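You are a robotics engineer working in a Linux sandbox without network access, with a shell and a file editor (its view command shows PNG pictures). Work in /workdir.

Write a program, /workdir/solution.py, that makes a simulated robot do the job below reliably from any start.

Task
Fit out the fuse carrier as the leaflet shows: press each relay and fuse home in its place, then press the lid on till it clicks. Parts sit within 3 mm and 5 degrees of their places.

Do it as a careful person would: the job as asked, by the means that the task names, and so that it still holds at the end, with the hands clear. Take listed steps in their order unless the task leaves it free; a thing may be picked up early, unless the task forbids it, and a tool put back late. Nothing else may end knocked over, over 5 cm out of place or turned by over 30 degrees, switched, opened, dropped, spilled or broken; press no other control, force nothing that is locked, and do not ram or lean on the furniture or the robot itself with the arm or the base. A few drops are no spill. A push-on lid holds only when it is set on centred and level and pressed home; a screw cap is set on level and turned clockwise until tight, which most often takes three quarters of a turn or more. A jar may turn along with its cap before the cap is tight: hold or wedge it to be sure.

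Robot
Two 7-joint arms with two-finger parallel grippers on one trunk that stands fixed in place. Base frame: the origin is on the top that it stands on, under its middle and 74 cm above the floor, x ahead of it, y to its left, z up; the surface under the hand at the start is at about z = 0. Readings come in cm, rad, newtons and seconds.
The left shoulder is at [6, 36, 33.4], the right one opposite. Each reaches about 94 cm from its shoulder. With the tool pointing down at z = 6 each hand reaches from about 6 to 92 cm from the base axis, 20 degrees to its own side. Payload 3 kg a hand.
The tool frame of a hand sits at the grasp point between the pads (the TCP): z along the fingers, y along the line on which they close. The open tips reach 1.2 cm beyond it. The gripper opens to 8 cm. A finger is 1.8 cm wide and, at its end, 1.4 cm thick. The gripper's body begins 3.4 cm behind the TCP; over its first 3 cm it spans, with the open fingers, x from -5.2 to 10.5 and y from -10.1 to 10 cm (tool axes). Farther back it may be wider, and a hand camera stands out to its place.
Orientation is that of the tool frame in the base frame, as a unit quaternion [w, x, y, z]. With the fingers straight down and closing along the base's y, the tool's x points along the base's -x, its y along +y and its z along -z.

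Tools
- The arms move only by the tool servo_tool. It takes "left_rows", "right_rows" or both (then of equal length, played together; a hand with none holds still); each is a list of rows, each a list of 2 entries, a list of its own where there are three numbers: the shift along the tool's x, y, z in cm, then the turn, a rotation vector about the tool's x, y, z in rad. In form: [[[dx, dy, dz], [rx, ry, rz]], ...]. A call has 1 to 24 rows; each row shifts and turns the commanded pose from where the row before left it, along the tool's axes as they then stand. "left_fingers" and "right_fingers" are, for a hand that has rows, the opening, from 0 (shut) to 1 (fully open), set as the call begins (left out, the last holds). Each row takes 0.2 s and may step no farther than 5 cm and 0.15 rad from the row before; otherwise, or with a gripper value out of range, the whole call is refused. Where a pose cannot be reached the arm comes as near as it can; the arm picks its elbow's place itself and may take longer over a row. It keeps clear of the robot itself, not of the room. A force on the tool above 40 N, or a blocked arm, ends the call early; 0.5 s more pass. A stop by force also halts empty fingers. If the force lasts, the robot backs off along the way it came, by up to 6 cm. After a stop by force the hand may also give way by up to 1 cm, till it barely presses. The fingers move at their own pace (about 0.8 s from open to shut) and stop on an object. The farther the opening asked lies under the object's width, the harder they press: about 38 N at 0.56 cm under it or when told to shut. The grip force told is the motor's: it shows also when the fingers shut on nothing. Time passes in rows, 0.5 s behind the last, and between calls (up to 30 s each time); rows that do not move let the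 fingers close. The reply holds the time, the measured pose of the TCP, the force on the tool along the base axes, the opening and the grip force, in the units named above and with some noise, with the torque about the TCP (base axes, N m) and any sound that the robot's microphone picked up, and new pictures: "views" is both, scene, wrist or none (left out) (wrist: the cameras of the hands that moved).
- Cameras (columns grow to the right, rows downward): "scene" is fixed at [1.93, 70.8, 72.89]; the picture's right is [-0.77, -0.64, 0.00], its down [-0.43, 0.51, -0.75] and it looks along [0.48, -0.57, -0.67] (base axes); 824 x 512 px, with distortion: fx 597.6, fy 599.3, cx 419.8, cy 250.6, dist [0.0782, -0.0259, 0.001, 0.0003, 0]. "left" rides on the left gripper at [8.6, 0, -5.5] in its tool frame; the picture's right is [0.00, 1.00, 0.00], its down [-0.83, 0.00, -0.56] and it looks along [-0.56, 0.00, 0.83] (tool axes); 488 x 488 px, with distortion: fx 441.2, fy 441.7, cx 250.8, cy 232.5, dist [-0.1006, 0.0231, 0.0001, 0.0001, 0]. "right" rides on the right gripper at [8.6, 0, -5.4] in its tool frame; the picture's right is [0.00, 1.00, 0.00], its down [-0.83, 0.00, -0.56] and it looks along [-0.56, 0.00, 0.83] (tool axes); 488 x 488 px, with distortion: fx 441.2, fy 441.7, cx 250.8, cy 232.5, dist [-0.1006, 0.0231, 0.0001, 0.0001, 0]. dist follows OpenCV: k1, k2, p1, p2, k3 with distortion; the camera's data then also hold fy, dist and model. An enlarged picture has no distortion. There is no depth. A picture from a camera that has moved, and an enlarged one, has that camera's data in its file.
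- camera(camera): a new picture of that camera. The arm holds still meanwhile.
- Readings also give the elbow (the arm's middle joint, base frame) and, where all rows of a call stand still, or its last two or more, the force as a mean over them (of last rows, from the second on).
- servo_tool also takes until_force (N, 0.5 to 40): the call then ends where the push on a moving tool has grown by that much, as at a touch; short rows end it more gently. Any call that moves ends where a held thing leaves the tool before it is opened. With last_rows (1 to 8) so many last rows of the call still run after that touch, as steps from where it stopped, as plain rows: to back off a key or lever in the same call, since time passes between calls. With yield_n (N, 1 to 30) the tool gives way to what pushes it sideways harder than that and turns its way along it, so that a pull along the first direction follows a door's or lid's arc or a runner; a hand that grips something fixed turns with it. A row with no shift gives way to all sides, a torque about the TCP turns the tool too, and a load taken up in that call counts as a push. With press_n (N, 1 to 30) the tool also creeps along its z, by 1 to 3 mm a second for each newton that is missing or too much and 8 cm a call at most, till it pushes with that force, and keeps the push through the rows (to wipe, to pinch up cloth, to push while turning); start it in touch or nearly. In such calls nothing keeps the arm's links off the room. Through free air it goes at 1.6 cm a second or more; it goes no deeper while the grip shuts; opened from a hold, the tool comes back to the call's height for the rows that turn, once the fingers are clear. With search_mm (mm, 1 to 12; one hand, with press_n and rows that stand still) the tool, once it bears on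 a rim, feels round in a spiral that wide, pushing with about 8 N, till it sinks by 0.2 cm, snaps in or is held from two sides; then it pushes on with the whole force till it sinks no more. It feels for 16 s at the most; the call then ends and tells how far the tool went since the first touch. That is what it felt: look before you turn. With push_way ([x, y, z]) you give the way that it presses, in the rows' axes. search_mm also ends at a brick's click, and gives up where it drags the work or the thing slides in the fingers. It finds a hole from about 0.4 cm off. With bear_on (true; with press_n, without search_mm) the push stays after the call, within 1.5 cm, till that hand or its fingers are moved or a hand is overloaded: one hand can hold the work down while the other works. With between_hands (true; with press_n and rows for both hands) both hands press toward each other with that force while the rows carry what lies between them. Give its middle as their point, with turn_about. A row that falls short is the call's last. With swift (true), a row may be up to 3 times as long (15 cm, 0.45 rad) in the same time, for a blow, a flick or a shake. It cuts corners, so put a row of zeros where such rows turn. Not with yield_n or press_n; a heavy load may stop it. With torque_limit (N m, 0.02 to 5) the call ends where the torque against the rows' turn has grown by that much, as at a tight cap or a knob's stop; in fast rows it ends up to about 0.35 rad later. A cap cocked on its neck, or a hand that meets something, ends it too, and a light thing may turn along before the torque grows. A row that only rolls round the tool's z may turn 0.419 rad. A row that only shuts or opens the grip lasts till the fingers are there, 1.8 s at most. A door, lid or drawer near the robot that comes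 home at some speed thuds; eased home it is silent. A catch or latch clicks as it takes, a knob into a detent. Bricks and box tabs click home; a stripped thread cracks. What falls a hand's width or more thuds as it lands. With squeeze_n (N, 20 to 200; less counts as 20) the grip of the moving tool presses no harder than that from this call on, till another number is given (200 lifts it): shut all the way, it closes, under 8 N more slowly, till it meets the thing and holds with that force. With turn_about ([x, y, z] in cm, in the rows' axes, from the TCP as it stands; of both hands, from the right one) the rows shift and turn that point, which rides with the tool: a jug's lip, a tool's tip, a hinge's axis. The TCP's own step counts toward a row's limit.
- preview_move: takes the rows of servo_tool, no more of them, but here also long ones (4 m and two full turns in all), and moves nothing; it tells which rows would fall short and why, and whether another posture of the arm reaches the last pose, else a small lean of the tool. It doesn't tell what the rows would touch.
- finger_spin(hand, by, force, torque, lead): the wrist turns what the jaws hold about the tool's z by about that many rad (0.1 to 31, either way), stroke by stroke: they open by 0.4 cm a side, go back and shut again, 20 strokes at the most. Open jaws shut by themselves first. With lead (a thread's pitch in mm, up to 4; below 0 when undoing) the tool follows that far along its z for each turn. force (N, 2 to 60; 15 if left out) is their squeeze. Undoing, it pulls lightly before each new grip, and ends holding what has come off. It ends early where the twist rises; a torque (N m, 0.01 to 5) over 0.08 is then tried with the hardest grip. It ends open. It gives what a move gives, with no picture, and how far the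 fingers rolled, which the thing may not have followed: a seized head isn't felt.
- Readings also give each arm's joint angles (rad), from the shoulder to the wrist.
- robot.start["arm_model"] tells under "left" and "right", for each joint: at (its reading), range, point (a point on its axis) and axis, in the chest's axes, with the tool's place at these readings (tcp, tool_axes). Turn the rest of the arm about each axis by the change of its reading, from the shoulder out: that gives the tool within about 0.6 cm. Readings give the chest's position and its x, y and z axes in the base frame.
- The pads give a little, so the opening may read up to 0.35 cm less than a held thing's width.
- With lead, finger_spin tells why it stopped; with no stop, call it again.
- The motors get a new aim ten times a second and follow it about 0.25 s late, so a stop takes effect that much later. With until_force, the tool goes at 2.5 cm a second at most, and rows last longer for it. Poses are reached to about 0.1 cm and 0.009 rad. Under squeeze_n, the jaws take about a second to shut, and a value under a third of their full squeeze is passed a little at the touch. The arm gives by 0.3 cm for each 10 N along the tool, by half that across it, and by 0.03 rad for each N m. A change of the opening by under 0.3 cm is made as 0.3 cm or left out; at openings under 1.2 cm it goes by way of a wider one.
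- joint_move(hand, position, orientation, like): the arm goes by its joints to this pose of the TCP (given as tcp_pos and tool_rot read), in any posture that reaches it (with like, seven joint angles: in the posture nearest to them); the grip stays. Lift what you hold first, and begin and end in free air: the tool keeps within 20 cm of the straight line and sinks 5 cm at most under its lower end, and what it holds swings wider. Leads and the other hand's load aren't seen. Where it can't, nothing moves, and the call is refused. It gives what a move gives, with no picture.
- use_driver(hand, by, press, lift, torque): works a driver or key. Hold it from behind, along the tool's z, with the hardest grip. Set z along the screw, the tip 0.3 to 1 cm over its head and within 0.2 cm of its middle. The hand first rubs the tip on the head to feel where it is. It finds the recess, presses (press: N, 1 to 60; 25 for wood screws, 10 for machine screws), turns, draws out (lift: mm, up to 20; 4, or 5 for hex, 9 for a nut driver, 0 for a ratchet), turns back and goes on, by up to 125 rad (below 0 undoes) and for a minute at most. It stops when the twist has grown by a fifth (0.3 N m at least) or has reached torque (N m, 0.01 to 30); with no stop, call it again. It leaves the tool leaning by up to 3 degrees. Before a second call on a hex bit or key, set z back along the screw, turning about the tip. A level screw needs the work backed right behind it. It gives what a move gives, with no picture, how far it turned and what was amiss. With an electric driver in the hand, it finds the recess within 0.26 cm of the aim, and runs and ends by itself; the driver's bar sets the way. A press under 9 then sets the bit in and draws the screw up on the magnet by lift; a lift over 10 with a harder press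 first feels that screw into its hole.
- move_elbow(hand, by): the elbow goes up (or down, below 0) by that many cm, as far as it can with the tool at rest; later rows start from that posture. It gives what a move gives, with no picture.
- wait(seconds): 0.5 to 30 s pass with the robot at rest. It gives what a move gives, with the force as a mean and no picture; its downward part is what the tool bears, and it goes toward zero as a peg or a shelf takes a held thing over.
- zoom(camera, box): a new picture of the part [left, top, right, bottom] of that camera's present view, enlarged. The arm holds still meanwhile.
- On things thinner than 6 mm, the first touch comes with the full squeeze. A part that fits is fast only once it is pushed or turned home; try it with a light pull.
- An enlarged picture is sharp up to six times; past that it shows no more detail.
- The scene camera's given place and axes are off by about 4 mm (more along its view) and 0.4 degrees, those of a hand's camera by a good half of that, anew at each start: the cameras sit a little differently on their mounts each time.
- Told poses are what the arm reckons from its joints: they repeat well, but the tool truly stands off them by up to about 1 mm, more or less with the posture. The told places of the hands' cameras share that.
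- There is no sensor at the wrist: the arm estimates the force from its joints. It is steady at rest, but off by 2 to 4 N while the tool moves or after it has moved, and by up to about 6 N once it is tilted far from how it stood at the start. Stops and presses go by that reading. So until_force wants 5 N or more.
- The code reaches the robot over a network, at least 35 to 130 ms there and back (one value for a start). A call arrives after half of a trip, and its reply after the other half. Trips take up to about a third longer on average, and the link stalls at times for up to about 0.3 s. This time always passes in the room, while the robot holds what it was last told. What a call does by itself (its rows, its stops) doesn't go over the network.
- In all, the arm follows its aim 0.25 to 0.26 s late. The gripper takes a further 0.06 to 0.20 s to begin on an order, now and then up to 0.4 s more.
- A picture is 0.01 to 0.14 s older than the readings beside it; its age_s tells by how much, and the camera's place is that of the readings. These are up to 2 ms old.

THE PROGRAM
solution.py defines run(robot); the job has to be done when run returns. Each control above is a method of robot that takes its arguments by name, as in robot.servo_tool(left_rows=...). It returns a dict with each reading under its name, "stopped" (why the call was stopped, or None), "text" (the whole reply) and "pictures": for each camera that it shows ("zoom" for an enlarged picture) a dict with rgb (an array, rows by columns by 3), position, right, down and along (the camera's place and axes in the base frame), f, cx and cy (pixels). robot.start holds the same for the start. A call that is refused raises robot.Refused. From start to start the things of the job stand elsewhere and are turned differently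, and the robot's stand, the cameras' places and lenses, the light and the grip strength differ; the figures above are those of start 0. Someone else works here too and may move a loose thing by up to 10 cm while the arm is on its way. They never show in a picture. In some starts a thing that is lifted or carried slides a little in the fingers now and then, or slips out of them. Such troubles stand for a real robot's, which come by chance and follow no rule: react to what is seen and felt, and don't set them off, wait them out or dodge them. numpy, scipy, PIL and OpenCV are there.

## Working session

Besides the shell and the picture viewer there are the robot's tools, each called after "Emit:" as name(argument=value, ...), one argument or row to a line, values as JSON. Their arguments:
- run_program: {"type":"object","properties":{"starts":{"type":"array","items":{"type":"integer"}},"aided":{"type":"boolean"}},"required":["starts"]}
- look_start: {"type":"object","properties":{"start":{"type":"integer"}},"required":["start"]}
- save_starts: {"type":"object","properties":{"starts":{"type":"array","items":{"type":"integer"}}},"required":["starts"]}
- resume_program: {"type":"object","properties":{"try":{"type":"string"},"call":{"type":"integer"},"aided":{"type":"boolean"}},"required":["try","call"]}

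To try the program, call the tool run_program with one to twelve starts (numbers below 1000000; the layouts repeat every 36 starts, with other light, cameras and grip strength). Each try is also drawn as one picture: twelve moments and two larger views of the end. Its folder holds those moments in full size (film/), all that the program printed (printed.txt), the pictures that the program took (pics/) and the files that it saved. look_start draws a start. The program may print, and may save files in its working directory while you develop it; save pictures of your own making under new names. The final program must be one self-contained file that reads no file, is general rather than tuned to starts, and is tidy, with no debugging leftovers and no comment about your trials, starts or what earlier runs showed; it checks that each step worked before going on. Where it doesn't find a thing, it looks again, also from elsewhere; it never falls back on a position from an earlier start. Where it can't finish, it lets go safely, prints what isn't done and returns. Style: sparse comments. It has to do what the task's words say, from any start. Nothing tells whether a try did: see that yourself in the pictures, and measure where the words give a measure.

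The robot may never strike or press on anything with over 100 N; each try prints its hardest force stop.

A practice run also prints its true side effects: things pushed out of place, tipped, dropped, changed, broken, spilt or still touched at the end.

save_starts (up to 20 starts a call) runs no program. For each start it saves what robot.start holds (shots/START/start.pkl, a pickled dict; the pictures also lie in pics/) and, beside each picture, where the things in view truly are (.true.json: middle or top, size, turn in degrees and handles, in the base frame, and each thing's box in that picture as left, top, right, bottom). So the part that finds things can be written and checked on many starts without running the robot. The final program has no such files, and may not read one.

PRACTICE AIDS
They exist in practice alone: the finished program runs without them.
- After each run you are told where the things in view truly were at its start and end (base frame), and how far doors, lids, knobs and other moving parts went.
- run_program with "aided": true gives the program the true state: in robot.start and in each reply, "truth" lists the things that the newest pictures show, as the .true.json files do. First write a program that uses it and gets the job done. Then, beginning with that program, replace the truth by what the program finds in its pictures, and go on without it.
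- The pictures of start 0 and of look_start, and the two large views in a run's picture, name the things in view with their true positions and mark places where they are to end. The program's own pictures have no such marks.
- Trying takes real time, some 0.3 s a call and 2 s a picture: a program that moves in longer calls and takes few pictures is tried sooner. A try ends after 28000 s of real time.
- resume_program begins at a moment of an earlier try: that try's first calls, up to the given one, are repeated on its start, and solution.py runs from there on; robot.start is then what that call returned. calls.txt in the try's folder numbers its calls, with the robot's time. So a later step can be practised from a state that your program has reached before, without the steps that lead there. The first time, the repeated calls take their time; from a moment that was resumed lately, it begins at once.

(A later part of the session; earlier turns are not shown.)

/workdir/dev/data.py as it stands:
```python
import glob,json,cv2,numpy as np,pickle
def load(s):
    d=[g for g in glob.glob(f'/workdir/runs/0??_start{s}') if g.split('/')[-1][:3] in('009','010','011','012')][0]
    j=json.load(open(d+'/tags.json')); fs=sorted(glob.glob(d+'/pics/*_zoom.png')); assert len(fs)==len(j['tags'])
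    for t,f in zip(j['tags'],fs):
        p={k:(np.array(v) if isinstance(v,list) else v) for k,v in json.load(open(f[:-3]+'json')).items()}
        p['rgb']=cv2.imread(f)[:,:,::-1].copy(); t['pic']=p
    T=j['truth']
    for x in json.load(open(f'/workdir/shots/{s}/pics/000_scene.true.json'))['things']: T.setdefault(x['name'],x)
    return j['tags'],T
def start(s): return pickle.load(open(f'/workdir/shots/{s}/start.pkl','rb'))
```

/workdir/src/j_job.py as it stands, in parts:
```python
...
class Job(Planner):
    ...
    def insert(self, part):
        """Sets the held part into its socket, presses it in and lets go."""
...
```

```bash
cd /workdir && cat src/j_job.py
```

```text
# ---------------------------------------------------------------- the job

TIP = 1.21
LID_GRIP = 1.55


class Job(Planner):
    """Picks, hands over and presses in each part, then closes the lid."""

    def __init__(self, robot):
        super().__init__(robot)
        self.exits = {}
        self.width = 0.0
        self.closed = False

    # ------------------------------------------------------------ holding

    def hold(self, hand, grasp, points):
        """Notes that the hand holds a thing at that pose in its tool frame, whose outline the points give."""
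        self.holder, self.grasp = hand, grasp
        self.load = {other: np.zeros((0, 4)) for other in HANDS}
        if hand:
            self.load[hand] = np.c_[apply(grasp, points), np.full(len(points), 0.3)]

    def let_go(self, gap):
        hand = self.holder
        self.hold(None, None, ())
        self.fingers(hand, gap)

    def held_pose(self):
        return self.tool(self.holder) @ self.grasp

    def check_grip(self, name, width):
        """Notices when the thing has left the fingers."""
        if self.gap(self.holder) < 0.45 * width:
            self.hold(None, None, ())
            raise Setback(f'the {name} has slipped out')

    def measure_held(self, part):
        """Looks how the part sits between the fingers."""
        hand = self.holder
        self.call('wait', seconds=0.5)
        part.leads = [self.held_pose()[:3, 3] * [1, 1, 0] + Z]
        self.check_grip(part.name, self.width)
        view = self.look(hand, apply(self.held_pose(), 0.5 * part.middle), 3.0)
        grasp, rating = part.in_hand(view, self.tool(hand), self.grasp)
        report('held', self, part, view, self.tool(hand) @ grasp, rating)  #DBG
        if rating > 0.3:
            self.hold(hand, grasp, part.corners)
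        return rating > 0.3

    def back_out(self):
        """Takes any hand that is down among things back the way it came."""
        for hand, way in list(self.exits.items()):
            del self.exits[hand]
            self.line(hand, pose(way(self.tool(hand)[:3, 3]), self.tool(hand)[:3, :3]))

    def go_down(self, hand, goal, **options):
        """A guarded straight move in among things; remembers the way out."""
        start = self.tool(hand)[:3, 3]
        self.exits.setdefault(hand, lambda here: start)
        if not self.can_reach(hand, goal):
            self.failures.append((hand, goal))
            raise Setback(f'the {hand} arm cannot get there')
        return self.line(hand, goal, step=1.5, **{'until_force': 10, **options})

    def rise(self, hand, height):
        """Makes straight up to that height the way out."""
        self.exits[hand] = lambda here: np.r_[here[:2], max(height, here[2])]

    # ------------------------------------------------------------ loose parts

    def pick_up(self, part):
        """Takes the loose part, or drags it into the open where it cannot be taken."""
        self.find(part)
        pick = self.plan_pick(part)
        if pick is None or pick.cost > 8:
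            drag = self.plan_drag(part)
            if drag:
                return self.drag(part, *drag)
        for _ in range(3):
            if pick is None:
                raise Setback(f'the {part.name} cannot be reached')
            hand = pick.hand
            self.park(OTHER[hand])
            self.fingers(hand, pick.opening)
            self.approach(hand, pick.back, pick.goal, [part.name])
            self.look_again(hand, part)
            pick = self.plan_pick(part, [hand]) or self.plan_pick(part)
            if pick and pick.hand == hand and np.less(gap_between(self.tool(hand), pick.back), (3.5, 25)).all():
                break
        else:
            raise Setback(f'found no steady grip on the {part.name}')
        self.glide(hand, pick.back, gap=pick.opening)
        self.go_down(hand, pick.goal)
        self.failures.append((hand, pick.goal))
        if gap_between(self.tool(hand), pick.goal)[0] > 0.35:
            raise Setback(f'the fingers met something on the way to the {part.name}')
        grasp = part.squared(inv(self.tool(hand)) @ part.pose)
        self.width = pick.width
        if abs(self.fingers(hand, 0) - pick.width + 0.1) > 0.3:
            self.fingers(hand, pick.opening)
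            raise Setback(f'the fingers did not close squarely on the {part.name}')
        self.hold(hand, grasp, part.corners)
        self.note(part, None, part.leads)
        self.things[part.name] = []
        self.back_out()

    def approach(self, hand, above, goal, skip=()):
        try:
            self.travel(hand, above, steps_between(above, goal, 3), skip)
        except Setback:
            self.failures.append((hand, goal))
            raise

    def look_again(self, hand, part):
        """Measures the part once more from close by, together with the earlier view."""
        view = self.look(hand, part.leads[0], 3.3, skip=[part.name])
        before = part.pose
        if part.shape.score(view, before[None])[1][0] < 2.5:
            return
        T, rating = part.settle([view], before, near(before, 0.4, 5))
        report('again', self, part, view, T, rating)  #DBG
        if rating < FOUND - 0.1 or gap_between(before @ pose(part.middle), T @ pose(part.middle))[0] > 0.8:
            raise Setback(f'the {part.name} is not where it was')
        if part.room(T, self.supports()) > 0.6 and abs(apply(T, part.corners)[:, 2].min()) < 0.5:
            T, rating = part.settle([view], T, part.lying(part.levelled(T)), turning=False)
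        else:
            both = part.settle([view, part.view], T, near(T, 0.5, 15))[0]
            T, rating = part.settle([view], both, near(both, 0.3, 2), turning=False)
        report('again2', self, part, view, T, rating)  #DBG
        self.note(part, T)

    def drag(self, part, hand, goal, move):
        """Slides the part along the bench under the shut fingertips."""
        self.park(OTHER[hand])
        self.fingers(hand, 0)
        self.approach(hand, shift(z=7) @ goal, goal, [part.name])
        before = part.leads[0]
        self.look_again(hand, part)
        goal = pose(part.leads[0] - before) @ goal
        self.rise(hand, goal[2, 3] + 7)
        self.glide(hand, shift(z=7) @ goal)
        self.failures.append((hand, goal))
        self.go_down(hand, shift(z=0.5) @ goal)
        self.press(hand, 7, 4)
        if abs(self.tool(hand)[2, 3] - goal[2, 3]) > 0.7:
            raise Setback(f'the fingers did not land on the {part.name}')
        down = (-self.tool(hand)[2, :3]).tolist()
        if self.can_reach(hand, pose(move) @ self.tool(hand)):
            self.line(hand, pose(move) @ self.tool(hand), step=0.5, press_n=7, push_way=down)
        self.note(part, None, [part.leads[0] + move])
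        self.back_out()

    def put_down(self, part):
        """Lays the held part on a free patch of the bench."""
        hand = self.holder
        goal = self.plan_put_down(hand, part)
        if goal is None:
            raise Setback(f'found no room to lay the {part.name} down')
        self.park(OTHER[hand])
        self.approach(hand, shift(z=7) @ goal, goal)
        self.check_grip(part.name, self.width)
        self.go_down(hand, goal, until_force=7)
        self.note(part, None, [apply(self.held_pose(), part.middle)])
        self.let_go(self.gap(hand) + 1.5)
        self.back_out()

    # ------------------------------------------------------------ from hand to hand

    def hand_over(self, part, taker):
        """The other hand takes the part from above its top."""
        giver, hand = self.holder, OTHER[self.holder]
        meeting, posture = self.plan_meeting(giver, part, taker)
        if meeting is None:
            return self.put_down(part)
        self.failures.append((giver, meeting @ inv(self.grasp)))
        self.travel(giver, meeting @ inv(self.grasp), like=posture)
        if not self.measure_held(part):
            return self.put_down(part)
        self.fingers(hand, taker.opening)
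        goal = self.held_pose() @ taker.pose
        self.approach(hand, goal @ shift(z=-7), goal)
        self.call('wait', seconds=0.5)
        self.check_grip(part.name, self.width)
        view = self.look(hand, apply(self.held_pose(), part.middle), 3.0)
        T, rating = part.settle([view], self.held_pose(), near(self.held_pose(), 0.2, 2), (0.4, 0.3, 0.2, 0.12, 0.08, 0.06))
        report('offer', self, part, view, T, rating)  #DBG
        way = min(part.turns, key=lambda way: gap_between(T @ way, self.held_pose())[1])
        goal = T @ way @ taker.pose
        if rating < 0.3 or hands_apart(self.tool(giver), self.width, [goal], taker.opening)[0] < 0.05:
            raise Setback(f'the {hand} hand cannot take the {part.name} as it is held')
        self.glide(hand, goal @ shift(z=-6))
        self.go_down(hand, goal)
        if gap_between(self.tool(hand), goal)[0] > 0.35:
            raise Setback(f'the {hand} hand met something on the way to the {part.name}')
        if abs(self.fingers(hand, 0) - taker.width + 0.1) > 0.3:
            self.fingers(hand, taker.opening)
            raise Setback(f'the {hand} hand did not get hold of the {part.name}')
        del self.exits[hand]
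        self.failures.pop()
        self.let_go(self.width + 1.4)
        self.hold(hand, part.squared(inv(self.tool(hand)) @ T), part.corners)
        self.width = taker.width
        away = (self.tool(giver) @ shift(z=-7))[:3, 3]
        self.exits[giver] = lambda here: away
        self.back_out()

    # ------------------------------------------------------------ into the carrier

    def read_carrier(self, hand):
        """Measures the carrier anew with this hand's camera; returns the view."""
        view = self.look(hand, skip=['carrier'])
        if self.holder == hand:
            view.screens += self.held.solids(self.held_pose())
        T = CARRIER_WORDS.match(view, self.carrier, 0.6, 0.06, (0,))[1]
        T, count = CARRIER_WORDS.read(view, T, near(self.carrier, (0.3, 0.3, 0.12), (0.25, 0.25, 0.6)))
        print('   carrier', hand, count, T[:3, 3], np.degrees(rotvec(T)))  #DBG
        if count >= 2 and gap_between(T, self.carrier)[0] < 0.8:
            self.note_carrier(T)
        return view

    def insert(self, part):
        """Sets the held part into its socket, presses it in and lets go."""
        hand = self.holder
        self.park(OTHER[hand])
        goal = self.carrier @ part.seat @ inv(self.grasp)
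        self.approach(hand, shift(z=4.8) @ goal, goal)
        if not self.measure_held(part):
            raise Setback(f'the {part.name} cannot be made out in the hand')
        self.read_carrier(hand)
        if self.seating_cost(hand, part, inv(self.grasp), self.width) is None:
            raise Setback(f'the {part.name} has slid in the fingers')
        seat = self.carrier @ part.seat
        goal = seat @ inv(self.grasp)
        self.rise(hand, goal[2, 3] + 4.8)
        self.glide(hand, shift(z=4.3) @ goal)
        if not self.can_reach(hand, goal):
            self.failures.append((hand, goal))
            raise Setback(f'the {hand} arm cannot reach the socket')
        self.creep(hand, shift(z=part.pins + 0.3) @ goal)
        self.press(hand, 8, 8)
        if self.held_pose()[2, 3] - seat[2, 3] > 0.75:
            self.press(hand, 10, 4, search_mm=5)
        self.check_grip(part.name, self.width)
        if not -0.3 < self.held_pose()[2, 3] - seat[2, 3] < 0.75:
            raise Setback(f'the {part.name} did not find its socket')
        self.press(hand, 28, 6)
        self.let_go(self.gap(hand) + 0.4)
        self.note(part, seat)
        self.press_home(hand, part)

    def press_home(self, hand, part):
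        """Presses on the part's top with shut fingers, and checks by feel and by sight that it is home."""
        seat = self.carrier @ part.seat
        top = hand_down(apply(seat, (0, 0, part.height + TIP)), heading(-self.tool(hand)[:3, 0]))
        self.rise(hand, top[2, 3] + 5)
        self.line(hand, pose(np.r_[self.tool(hand)[:2, 3], top[2, 3] + 1.2], self.tool(hand)[:3, :3]))
        self.fingers(hand, 0)
        if hand_clearance(top, hand_balls(0)[64:], self.scenery()) < 0.3:
            top = pose(top[:3, 3], self.tool(hand)[:3, :3])
            top[2, 3] -= hand_clearance(top, hand_balls(0)[:64], part.solids(seat))
        self.glide(hand, shift(z=0.8) @ top)
        self.press(hand, 28, 8)
        if self.tool(hand)[2, 3] - top[2, 3] > 0.22:
            self.line(hand, shift(z=-1.3) @ self.tool(hand), step=0.15, until_force=36)
            self.press(hand, 20, 4)
        proud = self.tool(hand)[2, 3] - top[2, 3]
        print('   proud', round(proud, 2))  #DBG
        self.back_out()
        part.seated = abs(proud) < 0.25 and self.looks_seated(hand, part)
        if not part.seated:
            raise Setback(f'the {part.name} is not home')

    def looks_seated(self, hand, part):
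        seat = self.carrier @ part.seat
        view = self.look(hand, apply(seat, part.middle), 3.0, skip=[part.name])
        T, rating = part.settle([view], seat, near(seat, (0.3, 0.3, 0.1), 3))
        report('seated', self, part, view, T, rating)  #DBG
        cm, degrees = gap_between(T, seat)
        return rating > 0.3 and cm < 0.4 and degrees < 8

    def fit(self, part):
        """Works on the part till it is home."""
        self.failures, self.held, misses = [], part, 0
        for _ in range(30):
            try:
                self.back_out()
                if part.seated:
                    return
                if self.holder is None:
                    self.pick_up(part)
                    misses = 0
                elif misses > 2 or not self.measure_held(part):
                    self.put_down(part)
                elif self.seating_cost(self.holder, part, inv(self.grasp), self.width) is not None:
                    self.insert(part)
                else:
                    taker = self.takeover(self.holder, part, inv(self.grasp), self.width, {})
                    self.hand_over(part, taker) if taker else self.put_down(part)
            except Setback as setback:
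                print(f'Trying again: {setback}')
                misses += 1
        if not part.seated:
            raise Setback(f'the {part.name} could not be fitted')

    # ------------------------------------------------------------ the lid

    def find_lid(self):
        """Measures where the lid lies now."""
        self.sights, places = [], [np.array([x, y, LID_TOP]) for x, y in SEARCH]
        last = self.carrier[:3, 3] if self.lid is None else self.lid[:3, 3]
        places = [last] + sorted(places, key=lambda place: np.linalg.norm(place - last))
        for tries in range(len(places) + 4):
            close = self.lid is not None and tries % 3 < 2
            hand = self.watch(self.lid[:3, 3], 30) if close else self.watch(places.pop(0) if places else last, 48)
            if hand:
                view = self.look(hand, skip=['lid'])
                self.check_lid(view)
                if self.lid is not None and self.read_lid(view):
                    return
        raise Setback('the lid was not found')

    def read_lid(self, view):
        T = LID_WORDS.match(view, self.lid, 1.0, 0.08, np.arange(-3, 3.1))[1]
        view.screens += lid_solids(T)[1:]
        T, count = LID_WORDS.read(view, T, near(self.lid, (1, 1, 0.15), (0.4, 0.4, 4)))
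        print('   lid', count, T[:3, 3], np.degrees(rotvec(T)))  #DBG
        if count >= 4:
            self.note_lid(T)
        return count >= 4

    def plan_lid(self):
        """The hand, its pose in the lid's frame, and the lid's pose on the carrier."""
        best = np.inf, None
        for hand, side, way, pitch in itertools.product(HANDS, (90, 270), (0, 180), (0, -15, 15, 30)):
            grip = hand_down((0, 0, LID_GRIP + 0.015 * abs(pitch)), side, pitch)
            home = self.carrier @ flat(0, 0, way, LID_TOP - LID_SKIRT)
            cost = 0.06 * abs(pitch)
            for goal in (self.lid @ grip, home @ grip):
                gap = hand_clearance(np.array([shift(z=z) @ goal for z in (0, 3, 7)]), hand_balls(3), self.scenery(['lid'])).min()
                strain = self.strain(hand, shift(z=7) @ goal, goal, 3, ['lid']) if gap > 0.5 else None
                cost += np.inf if strain is None else strain + crowding(0.5 * gap) + self.shyness(hand, goal)
            best = min(best, (cost, (hand, grip, home)), key=lambda choice: choice[0])
        if best[1] is None:
            raise Setback('the lid cannot be reached')
        return best[1]

    def check_parts(self, hand, above):
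        """Looks from above whether all parts are still home, and measures the carrier with this arm."""
        self.park(OTHER[hand])
        self.fingers(hand, 0)
        self.travel(hand, above)
        self.call('wait', seconds=0.5)
        view = self.read_carrier(hand)
        view.screens = view.screens[:4]
        for part in self.parts:
            score, area = part.shape.score(view, (self.carrier @ part.seat @ shift(z=0.01))[None])
            print('   still', part.name, score, area)  #DBG

    def take_lid(self):
        """Lifts the lid by its handle; returns where it belongs."""
        self.find_lid()
        hand, grip, home = self.plan_lid()
        before = self.carrier
        self.check_parts(hand, shift(z=9) @ home @ grip)
        home = self.carrier @ inv(before) @ home
        self.fingers(hand, 3)
        self.approach(hand, shift(z=8) @ self.lid @ grip, self.lid @ grip, ['lid'])
        self.call('wait', seconds=0.5)
        if not self.read_lid(self.look(hand, skip=['lid'])):
            raise Setback('the lid is not where it was')
        goal = self.lid @ grip
        self.glide(hand, shift(z=7) @ goal)
        self.go_down(hand, goal)
        self.width = 1.2
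        if gap_between(self.tool(hand), goal)[0] > 0.35 or abs(self.fingers(hand, 0) - 1.15) > 0.3:
            self.fingers(hand, 3)
            self.failures.append((hand, goal))
            raise Setback('the fingers missed the handle of the lid')
        outline = [(x, y, z) for x in (-5.5, 0, 5.5) for y in np.linspace(-7.9, 7.9, 5) for z in (-LID_TOP, -2, 0)]
        self.hold(hand, inv(self.tool(hand)) @ self.lid, outline)
        self.things['lid'] = []
        self.back_out()
        return home

    def measure_lid(self):
        """Looks how the lid hangs in the fingers."""
        hand = self.holder
        self.call('wait', seconds=0.5)
        self.check_grip('lid', self.width)
        view, T = self.look(hand), self.held_pose()
        view.screens = hand_solids(self.tool(hand), self.gap(hand))[:4]
        T = LID_WORDS.match(view, T, 1.0, 0.06, (0,))[1]
        T, count = LID_WORDS.read(view, T, near(self.held_pose(), (0.1, 0.5, 0.2), (3, 0.7, 0.7)))
        print('   lid held', count, (inv(self.held_pose()) @ T)[:3, 3], np.degrees(rotvec(inv(self.held_pose()) @ T)))  #DBG
        if count >= 2:
            self.grasp = inv(self.tool(hand)) @ T

    def press_lid(self, home):
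        """Sets the held lid on the carrier and presses till it clicks."""
        hand = self.holder
        goal = home @ inv(self.grasp)
        self.approach(hand, shift(z=6.5) @ goal, goal)
        self.measure_lid()
        goal = home @ inv(self.grasp)
        self.rise(hand, goal[2, 3] + 6.5)
        self.creep(hand, shift(z=5) @ goal)
        self.go_down(hand, shift(z=LID_SKIRT + 0.3) @ goal)
        self.creep(hand, shift(z=LID_SKIRT + 0.3) @ goal)
        heard = self.press(hand, 8, 8)
        if self.tool(hand)[2, 3] - goal[2, 3] > 0.6:
            heard += self.press(hand, 10, 4, search_mm=6)
        if self.tool(hand)[2, 3] - goal[2, 3] > 0.6:
            raise Setback('the lid did not go down over the carrier')
        heard += self.press(hand, 30, 8)
        if 'snap' not in heard:
            raise Setback('the lid did not click')
        self.closed = True
        self.let_go(3)
        self.note_lid(home)

    def close(self):
        """Works on the lid till it has clicked."""
        self.failures, home = [], None
        for _ in range(12):
            try:
                self.back_out()
                if self.closed:
                    return
                if self.holder is None:
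                    home = self.take_lid()
                self.press_lid(home)
            except Setback as setback:
                print(f'Trying again: {setback}')
        if not self.closed:
            raise Setback('the lid could not be closed')

    def finish(self):
        """Leaves both hands empty and clear."""
        for hand in HANDS:
            try:
                self.back_out()
                self.park(hand)
            except Setback as setback:
                print(setback)


def run(robot):
    job = Job(robot)
    try:
        job.survey()
        for part in job.parts:
            job.fit(part)
        job.close()
    except Setback as setback:
        print(f'Giving up: {setback}')
    job.finish()
    undone = [part.name for part in job.parts if not part.seated] + ([] if job.closed else ['lid'])
    print('Not fitted: ' + ', '.join(undone) if undone else 'All parts are home and the lid has clicked shut.')
```

```bash
cd /workdir && cat dev/dbg.py dev/vis.py dev/off.py; ls runs/018_start0 runs/018_start0/* | head -60
```

```text
import pickle, os, time
np.set_printoptions(precision=2, suppress=True, linewidth=170)
PICS = []
TRUTH = {}
def trace(rig, name, a, o):
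    for t in o.get('truth') or []: TRUTH[t['name']] = t
    if name == 'preview_move' and 'fall short' in o['text']: print('   PV', o['text'][:300])
    if name in ('zoom', 'camera', 'preview_move', 'wait'): return
    hs = [h for h in HANDS if h + '_rows' in a or a.get('hand') == h] or HANDS
    kw = {k.split('_')[0] if 'fing' not in k else 'f': (round(float(v), 2)) for k, v in a.items() if not k.endswith('_rows') and k not in ('hand', 'position', 'orientation', 'like', 'push_way')}
    snd = [l for l in o['text'].split('\n') if l.strip() and not l.startswith(('left_', 'right_', 'time_s', 'chest', 'left joints', 'right joints', 'stopped'))]
    for h in hs:
        print(f"  [{o['time_s']:.0f}] {name[:2]} {h[0]} {kw or ''}", o[h + '_tcp_pos'], 'F', o[h + '_force'], 'g', o[h + '_finger_gap'], (o['stopped'] or '')[:90], '|'.join(snd)[:300])
def seen(rig, hand, picture, view):
    view.n = len(PICS); PICS.append(None)
    view.meta = dict(hand=hand, tool=rig.tool(hand), gap=rig.gap(hand), mount=rig.mount[hand], gains=np.mean(rig.tints[hand] or [1.0], 0), screens=view.screens, pic={k: v for k, v in picture.items() if k != 'rgb'})
    cv2.imwrite(f'v{view.n:03d}.png', picture['rgb'][:, :, ::-1]); pickle.dump(view.meta, open(f'v{view.n:03d}.pkl', 'wb'))
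def report(tag, job, part, view, T, rating):
    im = np.clip(view.rgb, 0, 255).astype(np.uint8)[:, :, ::-1].copy()
    p, a, _, _, cr = part.shape.outline(view, T)
    for u, v, c in zip(view.project(apply(T, p - .06 * a)), view.project(apply(T, p + .06 * a)), cr):
        cv2.line(im, tuple((u * 16).astype(int)), tuple((v * 16).astype(int)), (255, 255, 0) if c else (255, 0, 255), 1, cv2.LINE_AA, 4)
    cv2.putText(im, f'{view.n} {tag} {rating:.2f}', (5, 34), 0, 1.2, (0, 0, 255), 3)
    cv2.imwrite(f'r{view.n:03d}_{tag}.jpg', im)
    pickle.dump(dict(tag=tag, colour=part.colour, T=T, rating=rating, grasp=job.grasp, pose=part.pose), open(f'r{view.n:03d}_{tag}.pkl', 'wb'))
    c = apply(T, [0, 0, (part.height - part.pins) / 2]); tr = [t for n, t in TRUTH.items() if n.startswith(part.colour)]
    s = f"   #{view.n} {tag} {part.colour} r{rating:.2f} {c} tilt {np.degrees(np.arccos(T[2, 2])):.0f}"
    if tr: s += f" | err {c - tr[0]['centre']} tilt {tr[0]['tilt']}"
    if job.holder and tag == 'held':
        D = inv(job.grasp) @ inv(job.tool(job.holder)) @ T; s += f" | slid {D[:3, 3]} {np.degrees(rotvec(D))}"
    print(s)
def _wrap(cls, name):
    f = getattr(cls, name)
    def g(self, *a, **k):
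        t = time.process_time()
        if not name.startswith('plan'): print(f'== {name}', *[x.name for x in a if hasattr(x, 'name')])
        r = f(self, *a, **k)
        if name == 'plan_pick': print(f'   plan_pick {time.process_time() - t:.1f}s', r and (r.hand, round(r.cost, 1), r.goal[:3, 3], round(np.degrees(np.arccos(-r.goal[2, 2]))), round(r.opening, 1)))
        elif name.startswith('plan'): print(f'   {name} {time.process_time() - t:.1f}s', r[2] if name == 'plan_drag' and r else '')
        return r
    setattr(cls, name, g)
for _n in 'survey find pick_up drag put_down hand_over insert press_home take_lid press_lid plan_pick plan_drag plan_meeting plan_put_down'.split(): _wrap(Job, _n)
import sys,time; sys.path[:0]=['/workdir/dev','/workdir/tmp']
from data import *; from mo import mont
import glob as _g
for _f in [_g.glob(f'/workdir/src/{c}_*.py')[0] for c in 'abdefgchij']: exec(compile(open(_f).read(),_f,'exec'))
np.set_printoptions(precision=2,suppress=True,linewidth=170)
def draw(view,shape,T,im=None,col=(255,0,255),txt=None):
    if im is None: im=np.clip(view.rgb,0,255).astype(np.uint8)[:,:,::-1].copy()
    p,a,_,_,cr=shape.outline(view,T)
    for u,v,c in zip(view.project(apply(T,p-.06*a)),view.project(apply(T,p+.06*a)),cr):
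        cv2.line(im,tuple((u*16).astype(int)),tuple((v*16).astype(int)),(255,255,0) if c else col,1,cv2.LINE_AA,4)
    if txt: cv2.putText(im,txt,(5,30),0,1,(0,0,255),2)
    return im
def gains_of(tags,h):
    return np.mean([white_balance(t['pic']['rgb']) for t in tags if t['tag']=='full' and t['cam']==h],0)
PARTS={p.colour:p for p in make_parts()}
exec(open('/workdir/dev/vis.py').read())
FX=pickle.load(open('/workdir/tmp/fixed.pkl','rb')); FITS=pickle.load(open('/workdir/tmp/fits.pkl','rb'))
class Fake:
    def __init__(s,n): s.start=start(n)
def world(s):
    j=Job(Fake(s)); r=FX[s]; j.note_carrier(flat(*r['C'][:2,3],0,4.4)); j.note_lid(r['L']); j.things['leaflet']=leaflet_solids(r['F']); j.clutter=5
    for p in j.parts:
        c=[f for f in FITS if f[0]==s and f[1]==p.colour and f[2] is not None]
        if c: j.note(p,max(c,key=lambda f:f[3]-.02*abs(f[5])-.3*f[4])[2])
    return j
runs/018_start0/calls.txt
runs/018_start0/film.png
runs/018_start0/printed.txt
runs/018_start0/r009_examine.jpg
runs/018_start0/r009_examine.pkl
runs/018_start0/r010_again.jpg
runs/018_start0/r010_again.pkl
runs/018_start0/r010_again2.jpg
runs/018_start0/r010_again2.pkl
runs/018_start0/r011_held.jpg
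runs/018_start0/r011_held.pkl
runs/018_start0/r013_examine.jpg
runs/018_start0/r013_examine.pkl
runs/018_start0/r014_again.jpg
runs/018_start0/r014_again.pkl
runs/018_start0/r014_again2.jpg
runs/018_start0/r014_again2.pkl
runs/018_start0/r015_held.jpg
runs/018_start0/r015_held.pkl
runs/018_start0/r016_held.jpg
runs/018_start0/r016_held.pkl
runs/018_start0/r018_examine.jpg
runs/018_start0/r018_examine.pkl
runs/018_start0/r019_again.jpg
runs/018_start0/r019_again.pkl
runs/018_start0/r019_again2.jpg
runs/018_start0/r019_again2.pkl
runs/018_start0/r020_held.jpg
runs/018_start0/r020_held.pkl
runs/018_start0/r021_held.jpg
runs/018_start0/r021_held.pkl
runs/018_start0/r023_examine.jpg
runs/018_start0/r023_examine.pkl
runs/018_start0/r024_examine.jpg
runs/018_start0/r024_examine.pkl
runs/018_start0/r025_examine.jpg
runs/018_start0/r025_examine.pkl
runs/018_start0/r026_again.jpg
runs/018_start0/r026_again.pkl
runs/018_start0/r026_again2.jpg
runs/018_start0/r026_again2.pkl
runs/018_start0/r027_held.jpg
runs/018_start0/r027_held.pkl
runs/018_start0/r028_held.jpg
runs/018_start0/r028_held.pkl
runs/018_start0/r030_examine.jpg
runs/018_start0/r030_examine.pkl
runs/018_start0/r031_again.jpg
runs/018_start0/r031_again.pkl
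runs/018_start0/r031_again2.jpg
runs/018_start0/r031_again2.pkl
runs/018_start0/r032_held.jpg
runs/018_start0/r032_held.pkl
runs/018_start0/r033_held.jpg
runs/018_start0/r033_held.pkl
runs/018_start0/r034_offer.jpg
runs/018_start0/r034_offer.pkl
runs/018_start0/r035_held.jpg
runs/018_start0/r035_held.pkl
runs/018_start0/r036_held.jpg
```

```bash
cd /workdir && cut -c1-230 runs/018_start0/printed.txt | sed -n 120,330p
```

```text
  [222] se r {'until': 7.0} [44.13, -48.24, 1.98] F [1.4, 0.3, 0.1] g 2.81  
  [223] se r {'f': 0.54} [44.15, -48.25, 2.09] F [1.1, 0.1, 0.2] g 4.29  
  [224] se r  [44.14, -48.31, 8.82] F [0.8, -0.7, -1.5] g 4.29  
== pick_up yellow FUEL relay
== find yellow FUEL relay
  [226] jo r  [45.41, -50.27, 21.14] F [1.7, 0.4, -1.2] g 4.29  
  [227] se r {'f': 0.0} [45.43, -50.27, 21.12] F [1.5, 0.2, -0.9] g 0.0  
   #30 examine yellow r0.96 [ 44.38 -48.8    1.35] tilt 90 | err [ 0.08 -0.1  -0.05] tilt 90
   plan_pick 0.4s ('right', np.float64(0.7), array([ 44.13, -48.4 ,   1.89]), 15, np.float64(4.4))
  [239] se r {'f': 0.55} [45.43, -50.27, 21.12] F [1.6, 0.2, -0.8] g 4.36  
  [241] jo r  [45.06, -50.01, 8.84] F [0.5, -0.6, -1.2] g 4.36  
   #31 again yellow r0.86 [ 44.29 -48.77   1.29] tilt 90 | err [-0.01 -0.07 -0.11] tilt 90
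   #31 again2 yellow r0.86 [ 44.31 -48.79   1.31] tilt 90 | err [ 0.01 -0.09 -0.09] tilt 90
   plan_pick 0.4s ('right', np.float64(0.7), array([ 44.06, -48.39,   1.84]), 15, np.float64(4.4))
  [242] se r {'f': 0.55} [45.05, -50.01, 8.87] F [1.0, -0.3, -1.4] g 4.36  
  [246] se r {'until': 10.0} [44.02, -48.48, 1.86] F [1.3, -1.2, -0.3] g 4.36  
  [247] se r {'f': 0.0} [44.02, -48.48, 1.87] F [1.0, -0.8, 0.0] g 2.81  
  [248] se r  [45.02, -49.98, 8.81] F [-0.1, -1.0, -1.6] g 2.81  
   #32 held yellow r0.55 [ 45.21 -50.29   8.31] tilt 90 | err [ 0.01  0.01 -0.09] tilt 90 | slid [-0.04  0.03  0.05] [ -0.05   0.25 -89.71]
== hand_over yellow FUEL relay
   plan_meeting 0.5s 
  [252] jo r  [45.03, -50.0, 14.9] F [2.1, -2.2, -3.6] g 2.81  
  [254] jo r  [27.17, -0.15, 20.23] F [6.6, 2.3, -4.0] g 2.81  
   #33 held yellow r0.34 [26.83  0.09 19.73] tilt 15 | err [-0.07  0.09 -0.07] tilt 15 | slid [0.01 0.05 0.  ] [ 0.17 -0.44 89.91]
  [257] se l {'f': 0.51} [29.99, 66.02, 41.99] F [-0.3, -0.2, -1.9] g 4.06  
  [259] jo l  [45.34, 30.29, 36.21] F [2.1, 0.4, 0.1] g 4.06  
  [261] jo l  [24.88, 1.36, 28.19] F [-0.1, 0.3, 0.9] g 4.06  
   #34 offer yellow r0.98 [26.84  0.01 19.78] tilt 15 | err [-0.06  0.01 -0.02] tilt 15
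Trying again: the left hand cannot take the yellow FUEL relay as it is held
   #35 held yellow r0.38 [26.83  0.07 19.74] tilt 15 | err [-0.07  0.07 -0.06] tilt 15 | slid [-0.02 -0.02  0.01] [ 0.   -0.09  0.09]
== hand_over yellow FUEL relay
   plan_meeting 0.5s 
  [266] jo r  [32.97, 0.05, 23.29] F [3.9, 2.1, -4.8] g 2.81  
   #36 held yellow r0.09 [32.63  0.23 22.66] tilt 29 | err [-0.07  0.03 -0.04] tilt 30 | slid [-0.01  0.07  0.02] [  0.94   0.91 -90.  ]
== put_down yellow FUEL relay
   plan_put_down 0.9s 
  [271] jo l  [45.31, 30.21, 36.41] F [-0.3, -0.6, -1.3] g 4.06  
  [272] jo l  [29.93, 66.04, 41.95] F [0.0, -0.2, -0.3] g 4.06  
  [275] jo r  [40.16, -48.3, 8.99] F [1.5, 0.7, -1.8] g 2.81  
  [278] se r {'until': 7.0} [40.18, -48.26, 2.04] F [2.8, 0.2, -0.3] g 2.81  
  [279] se r {'f': 0.54} [40.17, -48.28, 2.04] F [3.4, -0.1, -0.2] g 4.29  
  [280] se r  [40.2, -48.24, 9.03] F [1.6, -0.3, -1.4] g 4.29  
== pick_up yellow FUEL relay
== find yellow FUEL relay
  [282] jo r  [41.45, -50.28, 21.15] F [1.4, 0.0, -0.8] g 4.29  
  [283] se r {'f': 0.0} [41.46, -50.28, 21.14] F [1.6, 0.0, -0.4] g 0.0  
   #38 examine yellow r0.97 [ 40.56 -48.58   1.36] tilt 90 | err [ 0.06 -0.08 -0.04] tilt 90
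   plan_pick 0.4s ('right', np.float64(0.8), array([ 40.32, -48.17,   1.9 ]), 15, np.float64(4.4))
  [286] se r {'f': 0.55} [41.46, -50.28, 21.14] F [1.3, -0.1, -0.6] g 4.42  
  [288] jo r  [41.3, -49.79, 8.93] F [0.9, -0.9, -1.2] g 4.42  
   #39 again yellow r0.82 [ 40.41 -48.53   1.27] tilt 90 | err [-0.09 -0.03 -0.13] tilt 90
   #39 again2 yellow r0.82 [ 40.42 -48.55   1.3 ] tilt 90 | err [-0.08 -0.05 -0.1 ] tilt 90
   plan_pick 0.4s ('right', np.float64(0.7), array([ 40.19, -48.15,   1.83]), 15, np.float64(4.4))
  [289] se r {'f': 0.55} [41.06, -49.84, 8.83] F [0.5, -0.7, -1.2] g 4.42  
  [293] se r {'until': 10.0} [40.12, -48.18, 1.75] F [1.2, -0.6, -1.8] g 4.42  
  [294] se r {'f': 0.0} [40.16, -48.19, 1.78] F [1.4, -0.5, -1.5] g 2.81  
  [295] se r  [41.03, -49.8, 8.87] F [1.3, -1.3, -3.8] g 2.81  
   #40 held yellow r0.58 [ 41.26 -50.24   8.32] tilt 89 | err [-0.04 -0.04 -0.08] tilt 90 | slid [-0.04  0.07 -0.02] [0.51 0.32 0.2 ]
== hand_over yellow FUEL relay
   plan_meeting 0.5s 
  [301] jo r  [48.04, -13.0, 24.54] F [1.5, -0.7, -1.5] g 2.81  
  [303] jo r  [36.15, -7.07, 16.02] F [4.4, -0.4, -2.7] g 2.81  
  [304] jo r  [27.21, -0.16, 20.39] F [4.5, 3.2, -4.4] g 2.81  
   #41 held yellow r-0.04 [27.4  -0.63 20.61] tilt 29 | err [ 0.4  -0.63  0.91] tilt 15 | slid [-0.04 -1.26  0.62] [-14.62   0.21  -0.05]
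== put_down yellow FUEL relay
   plan_put_down 1.0s 
  [308] jo r  [37.8, -6.58, 20.84] F [2.6, 1.1, -2.3] g 2.81  
  [311] jo r  [44.09, -48.06, 8.95] F [1.3, -0.6, -1.4] g 2.81  
  [315] se r {'until': 7.0} [43.97, -48.34, 1.93] F [1.7, 0.8, -1.1] g 2.81  
  [316] se r {'f': 0.54} [43.96, -48.33, 1.95] F [1.8, 0.3, -0.4] g 4.29  
  [318] se r  [44.06, -48.02, 9.01] F [0.1, 0.3, -0.8] g 4.29  
== pick_up yellow FUEL relay
== find yellow FUEL relay
  [320] jo r  [43.99, -50.84, 21.08] F [0.6, -0.8, -0.8] g 4.29  
  [321] se r {'f': 0.0} [44.05, -50.91, 21.03] F [0.7, -0.7, -0.6] g 0.0  
   #43 examine yellow r0.97 [ 43.97 -49.18   1.35] tilt 90 | err [ 0.07 -0.08 -0.05] tilt 90
   plan_pick 0.4s ('right', np.float64(0.8), array([ 43.98, -48.71,   1.89]), 15, np.float64(4.4))
  [333] se r {'f': 0.55} [44.05, -50.91, 21.03] F [0.6, -0.3, -0.4] g 4.42  
  [335] jo r  [43.89, -50.64, 8.9] F [0.4, -0.2, -0.2] g 4.42  
   #44 again yellow r0.90 [ 43.91 -49.12   1.29] tilt 89 | err [ 0.01 -0.02 -0.11] tilt 90
   #44 again2 yellow r0.90 [ 43.91 -49.14   1.31] tilt 90 | err [ 0.01 -0.04 -0.09] tilt 90
   plan_pick 0.4s ('right', np.float64(0.7), array([ 43.92, -48.67,   1.84]), 15, np.float64(4.4))
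  [336] se r {'f': 0.55} [43.98, -50.54, 8.81] F [0.4, -1.0, -0.7] g 4.42  
  [340] se r {'until': 10.0} [43.85, -48.7, 1.88] F [1.0, -0.6, -1.6] g 4.42  
  [341] se r {'f': 0.0} [43.85, -48.71, 1.89] F [1.2, -0.8, -1.5] g 2.81  
  [343] se r  [43.95, -50.58, 8.85] F [1.2, -0.5, -1.6] g 2.81  
   #45 held yellow r0.62 [ 43.94 -50.94   8.24] tilt 90 | err [ 0.04 -0.04 -0.16] tilt 90 | slid [-0.02  0.01  0.06] [0.   0.09 0.04]
== hand_over yellow FUEL relay
   plan_meeting 0.6s 
  [348] jo r  [29.98, 0.1, 33.27] F [5.1, 1.7, -3.4] g 2.81  
   #46 held yellow r0.31 [29.79  0.37 32.64] tilt 29 | err [-0.01  0.07 -0.06] tilt 31 | slid [-0.03  0.05  0.01] [  1.08   1.12 -90.12]
  [351] se l {'f': 0.51} [29.97, 65.95, 41.97] F [-0.2, -0.1, 0.5] g 4.06  
  [353] jo l  [43.86, 31.61, 42.53] F [0.6, 0.1, -0.3] g 4.06  
  [354] jo l  [27.65, 3.99, 40.32] F [2.3, 0.0, 0.4] g 4.06  
   #47 offer yellow r0.73 [29.74  0.28 32.67] tilt 29 | err [-0.06 -0.02  0.07] tilt 31
Trying again: the left hand cannot take the yellow FUEL relay as it is held
   #48 held yellow r0.33 [29.78  0.36 32.63] tilt 29 | err [-0.02  0.06  0.03] tilt 31 | slid [ 0.   -0.   -0.01] [0.11 0.23 0.12]
== hand_over yellow FUEL relay
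   plan_meeting 0.5s 
  [360] jo r  [23.95, -8.95, 22.29] F [4.8, 1.9, -4.9] g 2.81  
   #49 held yellow r0.30 [23.65 -8.74 21.68] tilt 30 | err [-0.05  0.06 -0.02] tilt 32 | slid [-0.02  0.02  0.01] [-0.31 -0.34 89.94]
== put_down yellow FUEL relay
   plan_put_down 1.1s 
  [364] jo l  [43.85, 31.72, 42.51] F [0.6, 0.0, -0.4] g 4.06  
  [366] jo l  [29.97, 66.04, 41.98] F [1.0, -1.3, 0.4] g 4.06  
  [369] jo r  [48.18, -44.25, 9.09] F [0.9, 0.8, -2.3] g 2.81  
  [372] se r {'until': 7.0} [48.22, -44.18, 2.0] F [1.1, -1.0, -1.7] g 2.81  
  [373] se r {'f': 0.54} [48.21, -44.18, 2.0] F [1.2, -1.2, -1.5] g 4.29  
  [375] se r  [48.12, -44.27, 9.13] F [1.7, 0.1, -1.7] g 4.29  
== pick_up yellow FUEL relay
== find yellow FUEL relay
  [376] jo r  [49.5, -46.26, 21.08] F [-0.2, -0.1, -0.9] g 4.29  
  [377] se r {'f': 0.0} [49.51, -46.25, 21.07] F [0.0, -0.4, -0.9] g 0.0  
   #51 examine yellow r0.95 [ 48.5  -44.66   1.35] tilt 90 | err [ 0.1  -0.06 -0.05] tilt 90
   plan_pick 0.4s ('right', np.float64(0.7), array([ 48.27, -44.25,   1.88]), 15, np.float64(4.4))
  [390] se r {'f': 0.55} [49.51, -46.25, 21.07] F [0.0, -0.3, -0.8] g 4.39  
  [392] jo r  [49.16, -45.89, 8.85] F [2.4, -0.5, -0.6] g 4.39  
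   #52 again yellow r0.85 [ 48.41 -44.63   1.25] tilt 90 | err [ 0.01 -0.03 -0.15] tilt 90
   #52 again2 yellow r0.84 [ 48.43 -44.66   1.28] tilt 90 | err [ 0.03 -0.06 -0.12] tilt 90
   plan_pick 0.4s ('right', np.float64(0.7), array([ 48.21, -44.24,   1.81]), 15, np.float64(4.4))
  [393] se r {'f': 0.55} [49.08, -45.95, 8.86] F [1.7, -1.1, -0.6] g 4.39  
  [397] se r {'until': 10.0} [48.13, -44.22, 1.83] F [2.1, -0.1, -1.3] g 4.39  
  [398] se r {'f': 0.0} [48.13, -44.23, 1.84] F [2.1, -0.2, -1.2] g 2.81  
  [399] se r  [49.12, -45.99, 8.88] F [1.7, 0.2, -2.0] g 2.81  
   #53 held yellow r0.56 [ 49.38 -46.41   8.29] tilt 90 | err [-0.02 -0.01 -0.11] tilt 90 | slid [0.01 0.01 0.02] [0.27 0.16 0.04]
== hand_over yellow FUEL relay
   plan_meeting 0.6s 
  [404] jo r  [30.18, -0.07, 33.37] F [5.2, 3.2, -5.0] g 2.81  
   #54 held yellow r0.36 [29.84  0.14 32.75] tilt 15 | err [-0.06  0.04  0.05] tilt 16 | slid [-0.03  0.04  0.05] [ 0.49 -0.02 -0.03]
  [407] se l {'f': 0.51} [29.99, 66.01, 41.98] F [0.9, -0.2, 0.0] g 4.06  
  [410] jo l  [28.03, 1.41, 41.19] F [0.9, 0.2, 1.5] g 4.06  
   #55 offer yellow r0.96 [29.83  0.03 32.65] tilt 15 | err [-0.07 -0.07 -0.05] tilt 16
  [412] se l  [28.13, 1.16, 40.12] F [0.1, -0.7, 1.6] g 4.06  
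  [415] se l {'until': 10.0} [29.46, 0.32, 34.39] F [0.2, -0.8, 1.4] g 4.06  
  [416] se l {'f': 0.0} [29.46, 0.31, 34.41] F [0.8, -1.7, 1.8] g 2.74  
  [417] se r {'f': 0.52} [30.19, -0.09, 33.34] F [5.3, 3.3, -4.2] g 4.19  
  [418] se r  [35.92, -4.13, 33.4] F [4.8, 1.5, -4.6] g 4.19  
   #56 held yellow r1.03 [29.84  0.05 32.55] tilt 15 | err [-0.06 -0.05 -0.15] tilt 15 | slid [ 0.03  0.04 -0.1 ] [ 0.33 -0.44 -0.06]
== insert yellow FUEL relay
  [424] jo r  [29.97, -66.03, 41.99] F [0.6, -0.9, -1.0] g 4.19  
  [427] jo l  [32.3, 3.0, 11.81] F [0.5, -0.3, 1.5] g 2.71  
   #57 held yellow r0.99 [32.27  3.    9.76] tilt 1 | err [ 0.07 -0.1  -0.04] tilt 1 | slid [ 0.02 -0.04 -0.13] [-0.1  -1.    0.08]
   carrier left 6 [30.01  2.96  4.4 ] [ 0.11 -0.03 -0.12]
  [429] se l  [32.51, 2.91, 11.53] F [-0.6, 0.6, 0.9] g 2.71  
  [430] se l  [32.47, 2.97, 8.57] F [-0.9, -0.6, 1.6] g 2.71  
  [434] se l {'press': 8.0} [32.51, 2.95, 7.89] F [3.0, 0.0, 6.3] g 2.71  
  [436] se l {'press': 28.0} [32.5, 2.94, 7.14] F [0.0, 5.5, 25.7] g 2.71  heard: snap
  [437] se l {'f': 0.39} [32.48, 2.95, 7.12] F [0.4, -0.2, 1.7] g 3.1  
== press_home yellow FUEL relay
  [438] se l  [32.43, 3.05, 8.48] F [0.6, -0.8, -0.2] g 3.1  
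  [439] se l {'f': 0.0} [32.43, 3.04, 8.47] F [0.4, -0.6, 0.0] g 0.0  
  [440] se l  [32.34, 2.89, 9.0] F [-0.4, -0.6, -0.8] g 0.0  
  [442] se l {'press': 28.0} [32.37, 2.87, 8.26] F [-8.0, 5.7, 27.8] g 0.0  
   proud 0.05
  [443] se l  [32.31, 2.92, 12.27] F [-0.1, -0.9, -0.9] g 0.0  
   #59 seated yellow r1.07 [32.38  2.96  5.17] tilt 1 | err [-0.02 -0.04 -0.03] tilt 0
== pick_up green FAN relay
== find green FAN relay
  [446] jo l  [37.8, 41.06, 20.78] F [-0.3, -1.9, -2.4] g 0.0  
   #61 examine green r1.01 [34.11 41.14  1.39] tilt 90 | err [ 0.11  0.04 -0.01] tilt 90
   #62 examine grey r0.16 [26.2  33.28  3.68] tilt 102 | err [-10.4    1.78   2.28] tilt 90
   #63 examine grey r0.76 [36.66 31.56  1.39] tilt 90 | err [ 0.06  0.06 -0.01] tilt 90
   plan_pick 3.9s ('left', np.float64(2.2), array([34.2 , 41.07,  2.26]), 15, np.float64(4.4))
  [462] se l {'f': 0.55} [37.8, 41.06, 20.78] F [-0.2, -2.0, -2.5] g 4.36  
  [466] jo l  [34.24, 41.08, 9.31] F [1.7, -0.1, -0.9] g 4.36  
   #64 again green r0.73 [34.23 41.22  1.27] tilt 90 | err [ 0.23  0.12 -0.13] tilt 90
   #64 again2 green r0.73 [34.21 41.24  1.3 ] tilt 90 | err [ 0.21  0.14 -0.1 ] tilt 90
   plan_pick 3.8s ('left', np.float64(2.2), array([34.25, 41.2 ,  1.88]), 20, np.float64(4.4))
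  [471] se l {'f': 0.55} [34.22, 41.22, 8.77] F [0.0, -1.2, 0.6] g 4.36  
  [474] se l {'until': 10.0} [34.28, 41.18, 1.9] F [-1.1, -1.6, 1.9] g 4.36  
  [476] se l {'f': 0.0} [34.27, 41.17, 1.89] F [-0.5, -0.6, 2.3] g 2.81  
  [477] se l  [34.19, 41.2, 8.85] F [0.6, -0.9, -1.5] g 2.81  
   #65 held green r0.34 [34.12 41.28  8.31] tilt 90 | err [ 0.12  0.08 -0.09] tilt 90 | slid [-0.01 -0.08 -0.04] [ -0.55  -0.7  -89.5 ]
== hand_over green FAN relay
   plan_meeting 0.5s 
  [481] jo l  [32.5, 42.5, 14.35] F [0.6, -1.2, -1.4] g 2.81  
Trying again: the left arm could not travel: joint_move was refused: it found no way there; nothing moved
   #66 held green r0.48 [32.38 42.59 13.81] tilt 91 | err [ 0.08  0.09 -0.09] tilt 91 | slid [-0.02  0.   -0.01] [ 0.09 -0.02  0.05]
== hand_over green FAN relay
   plan_meeting 0.5s 
Trying again: the left arm could not travel: joint_move was refused: it found no way there; nothing moved
   #67 held green r0.51 [32.37 42.59 13.81] tilt 91 | err [ 0.07  0.09 -0.09] tilt 91 | slid [ 0.   -0.   -0.01] [ 0.07  0.06 90.  ]
== hand_over green FAN relay
   plan_meeting 0.5s 
Trying again: the left arm could not travel: joint_move was refused: it found no way there; nothing moved
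== put_down green FAN relay
   plan_put_down 1.2s 
Trying again: the left arm could not travel: joint_move was refused: it found no way there; nothing moved
== put_down green FAN relay
   plan_put_down 1.2s 
Trying again: the left arm could not travel: joint_move was refused: it found no way there; nothing moved
== put_down green FAN relay
   plan_put_down 1.3s 
Trying again: the left arm could not travel: joint_move was refused: it found no way there; nothing moved
== put_down green FAN relay
   plan_put_down 1.3s 
Trying again: the left arm could not travel: joint_move was refused: it found no way there; nothing moved
== put_down green FAN relay
   plan_put_down 1.3s 
Trying again: the left arm could not travel: joint_move was refused: it found no way there; nothing moved
== put_down green FAN relay
   plan_put_down 1.4s 
Trying again: the left arm could not travel: joint_move was refused: it found no way there; nothing moved
== put_down green FAN relay
   plan_put_down 1.4s 
  [506] jo l  [45.25, 64.37, 36.65] F [-0.3, 1.2, -0.5] g 2.81  
  [508] jo l  [38.63, 69.45, 76.16] F [1.3, 0.1, -2.4] g 2.81  
  [512] jo l  [49.16, 76.33, 42.73] F [0.0, -0.3, -0.6] g 2.81  
  [514] jo l  [44.18, 48.46, 9.03] F [0.6, -0.9, -0.7] g 2.81  
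  [518] se l {'until': 7.0} [44.3, 48.53, 2.02] F [0.2, -1.4, -0.3] g 2.81  
  [519] se l {'f': 0.54} [44.31, 48.53, 2.01] F [0.3, -1.2, 0.1] g 4.29  
```

```bash
cd /workdir && cat tmp/mo.py; ls runs/018_start0/r*held.jpg | wc -l; python - <<'E'
import sys,glob,cv2
sys.path.insert(0,'tmp')
import numpy as np
fs=sorted(glob.glob('runs/018_start0/r*held.jpg'))[:16]
ims=[cv2.resize(cv2.imread(f),(360,360)) for f in fs]
while len(ims)%4: ims.append(0*ims[0])
cv2.imwrite('tmp/m.png',np.vstack([np.hstack(ims[i:i+4]) for i in range(0,len(ims),4)]))
E
```

```text
import cv2,sys,numpy as np
def mont(files,out,cols=3,size=None):
    ims=[cv2.imread(f) if isinstance(f,str) else f for f in files]
    H=max(i.shape[0] for i in ims) if size is None else size
    ims=[cv2.resize(i,(int(i.shape[1]*H/i.shape[0]),H),interpolation=cv2.INTER_AREA) for i in ims]
    W=max(i.shape[1] for i in ims)
    ims=[np.pad(i,((0,0),(0,W-i.shape[1]),(0,0))) for i in ims]
    while len(ims)%cols: ims.append(ims[0]*0)
    cv2.imwrite(out,np.vstack([np.hstack(ims[i:i+cols]) for i in range(0,len(ims),cols)]))
if __name__=='__main__':
    mont(sys.argv[4:],sys.argv[1],int(sys.argv[2]),int(sys.argv[3]))
32
```

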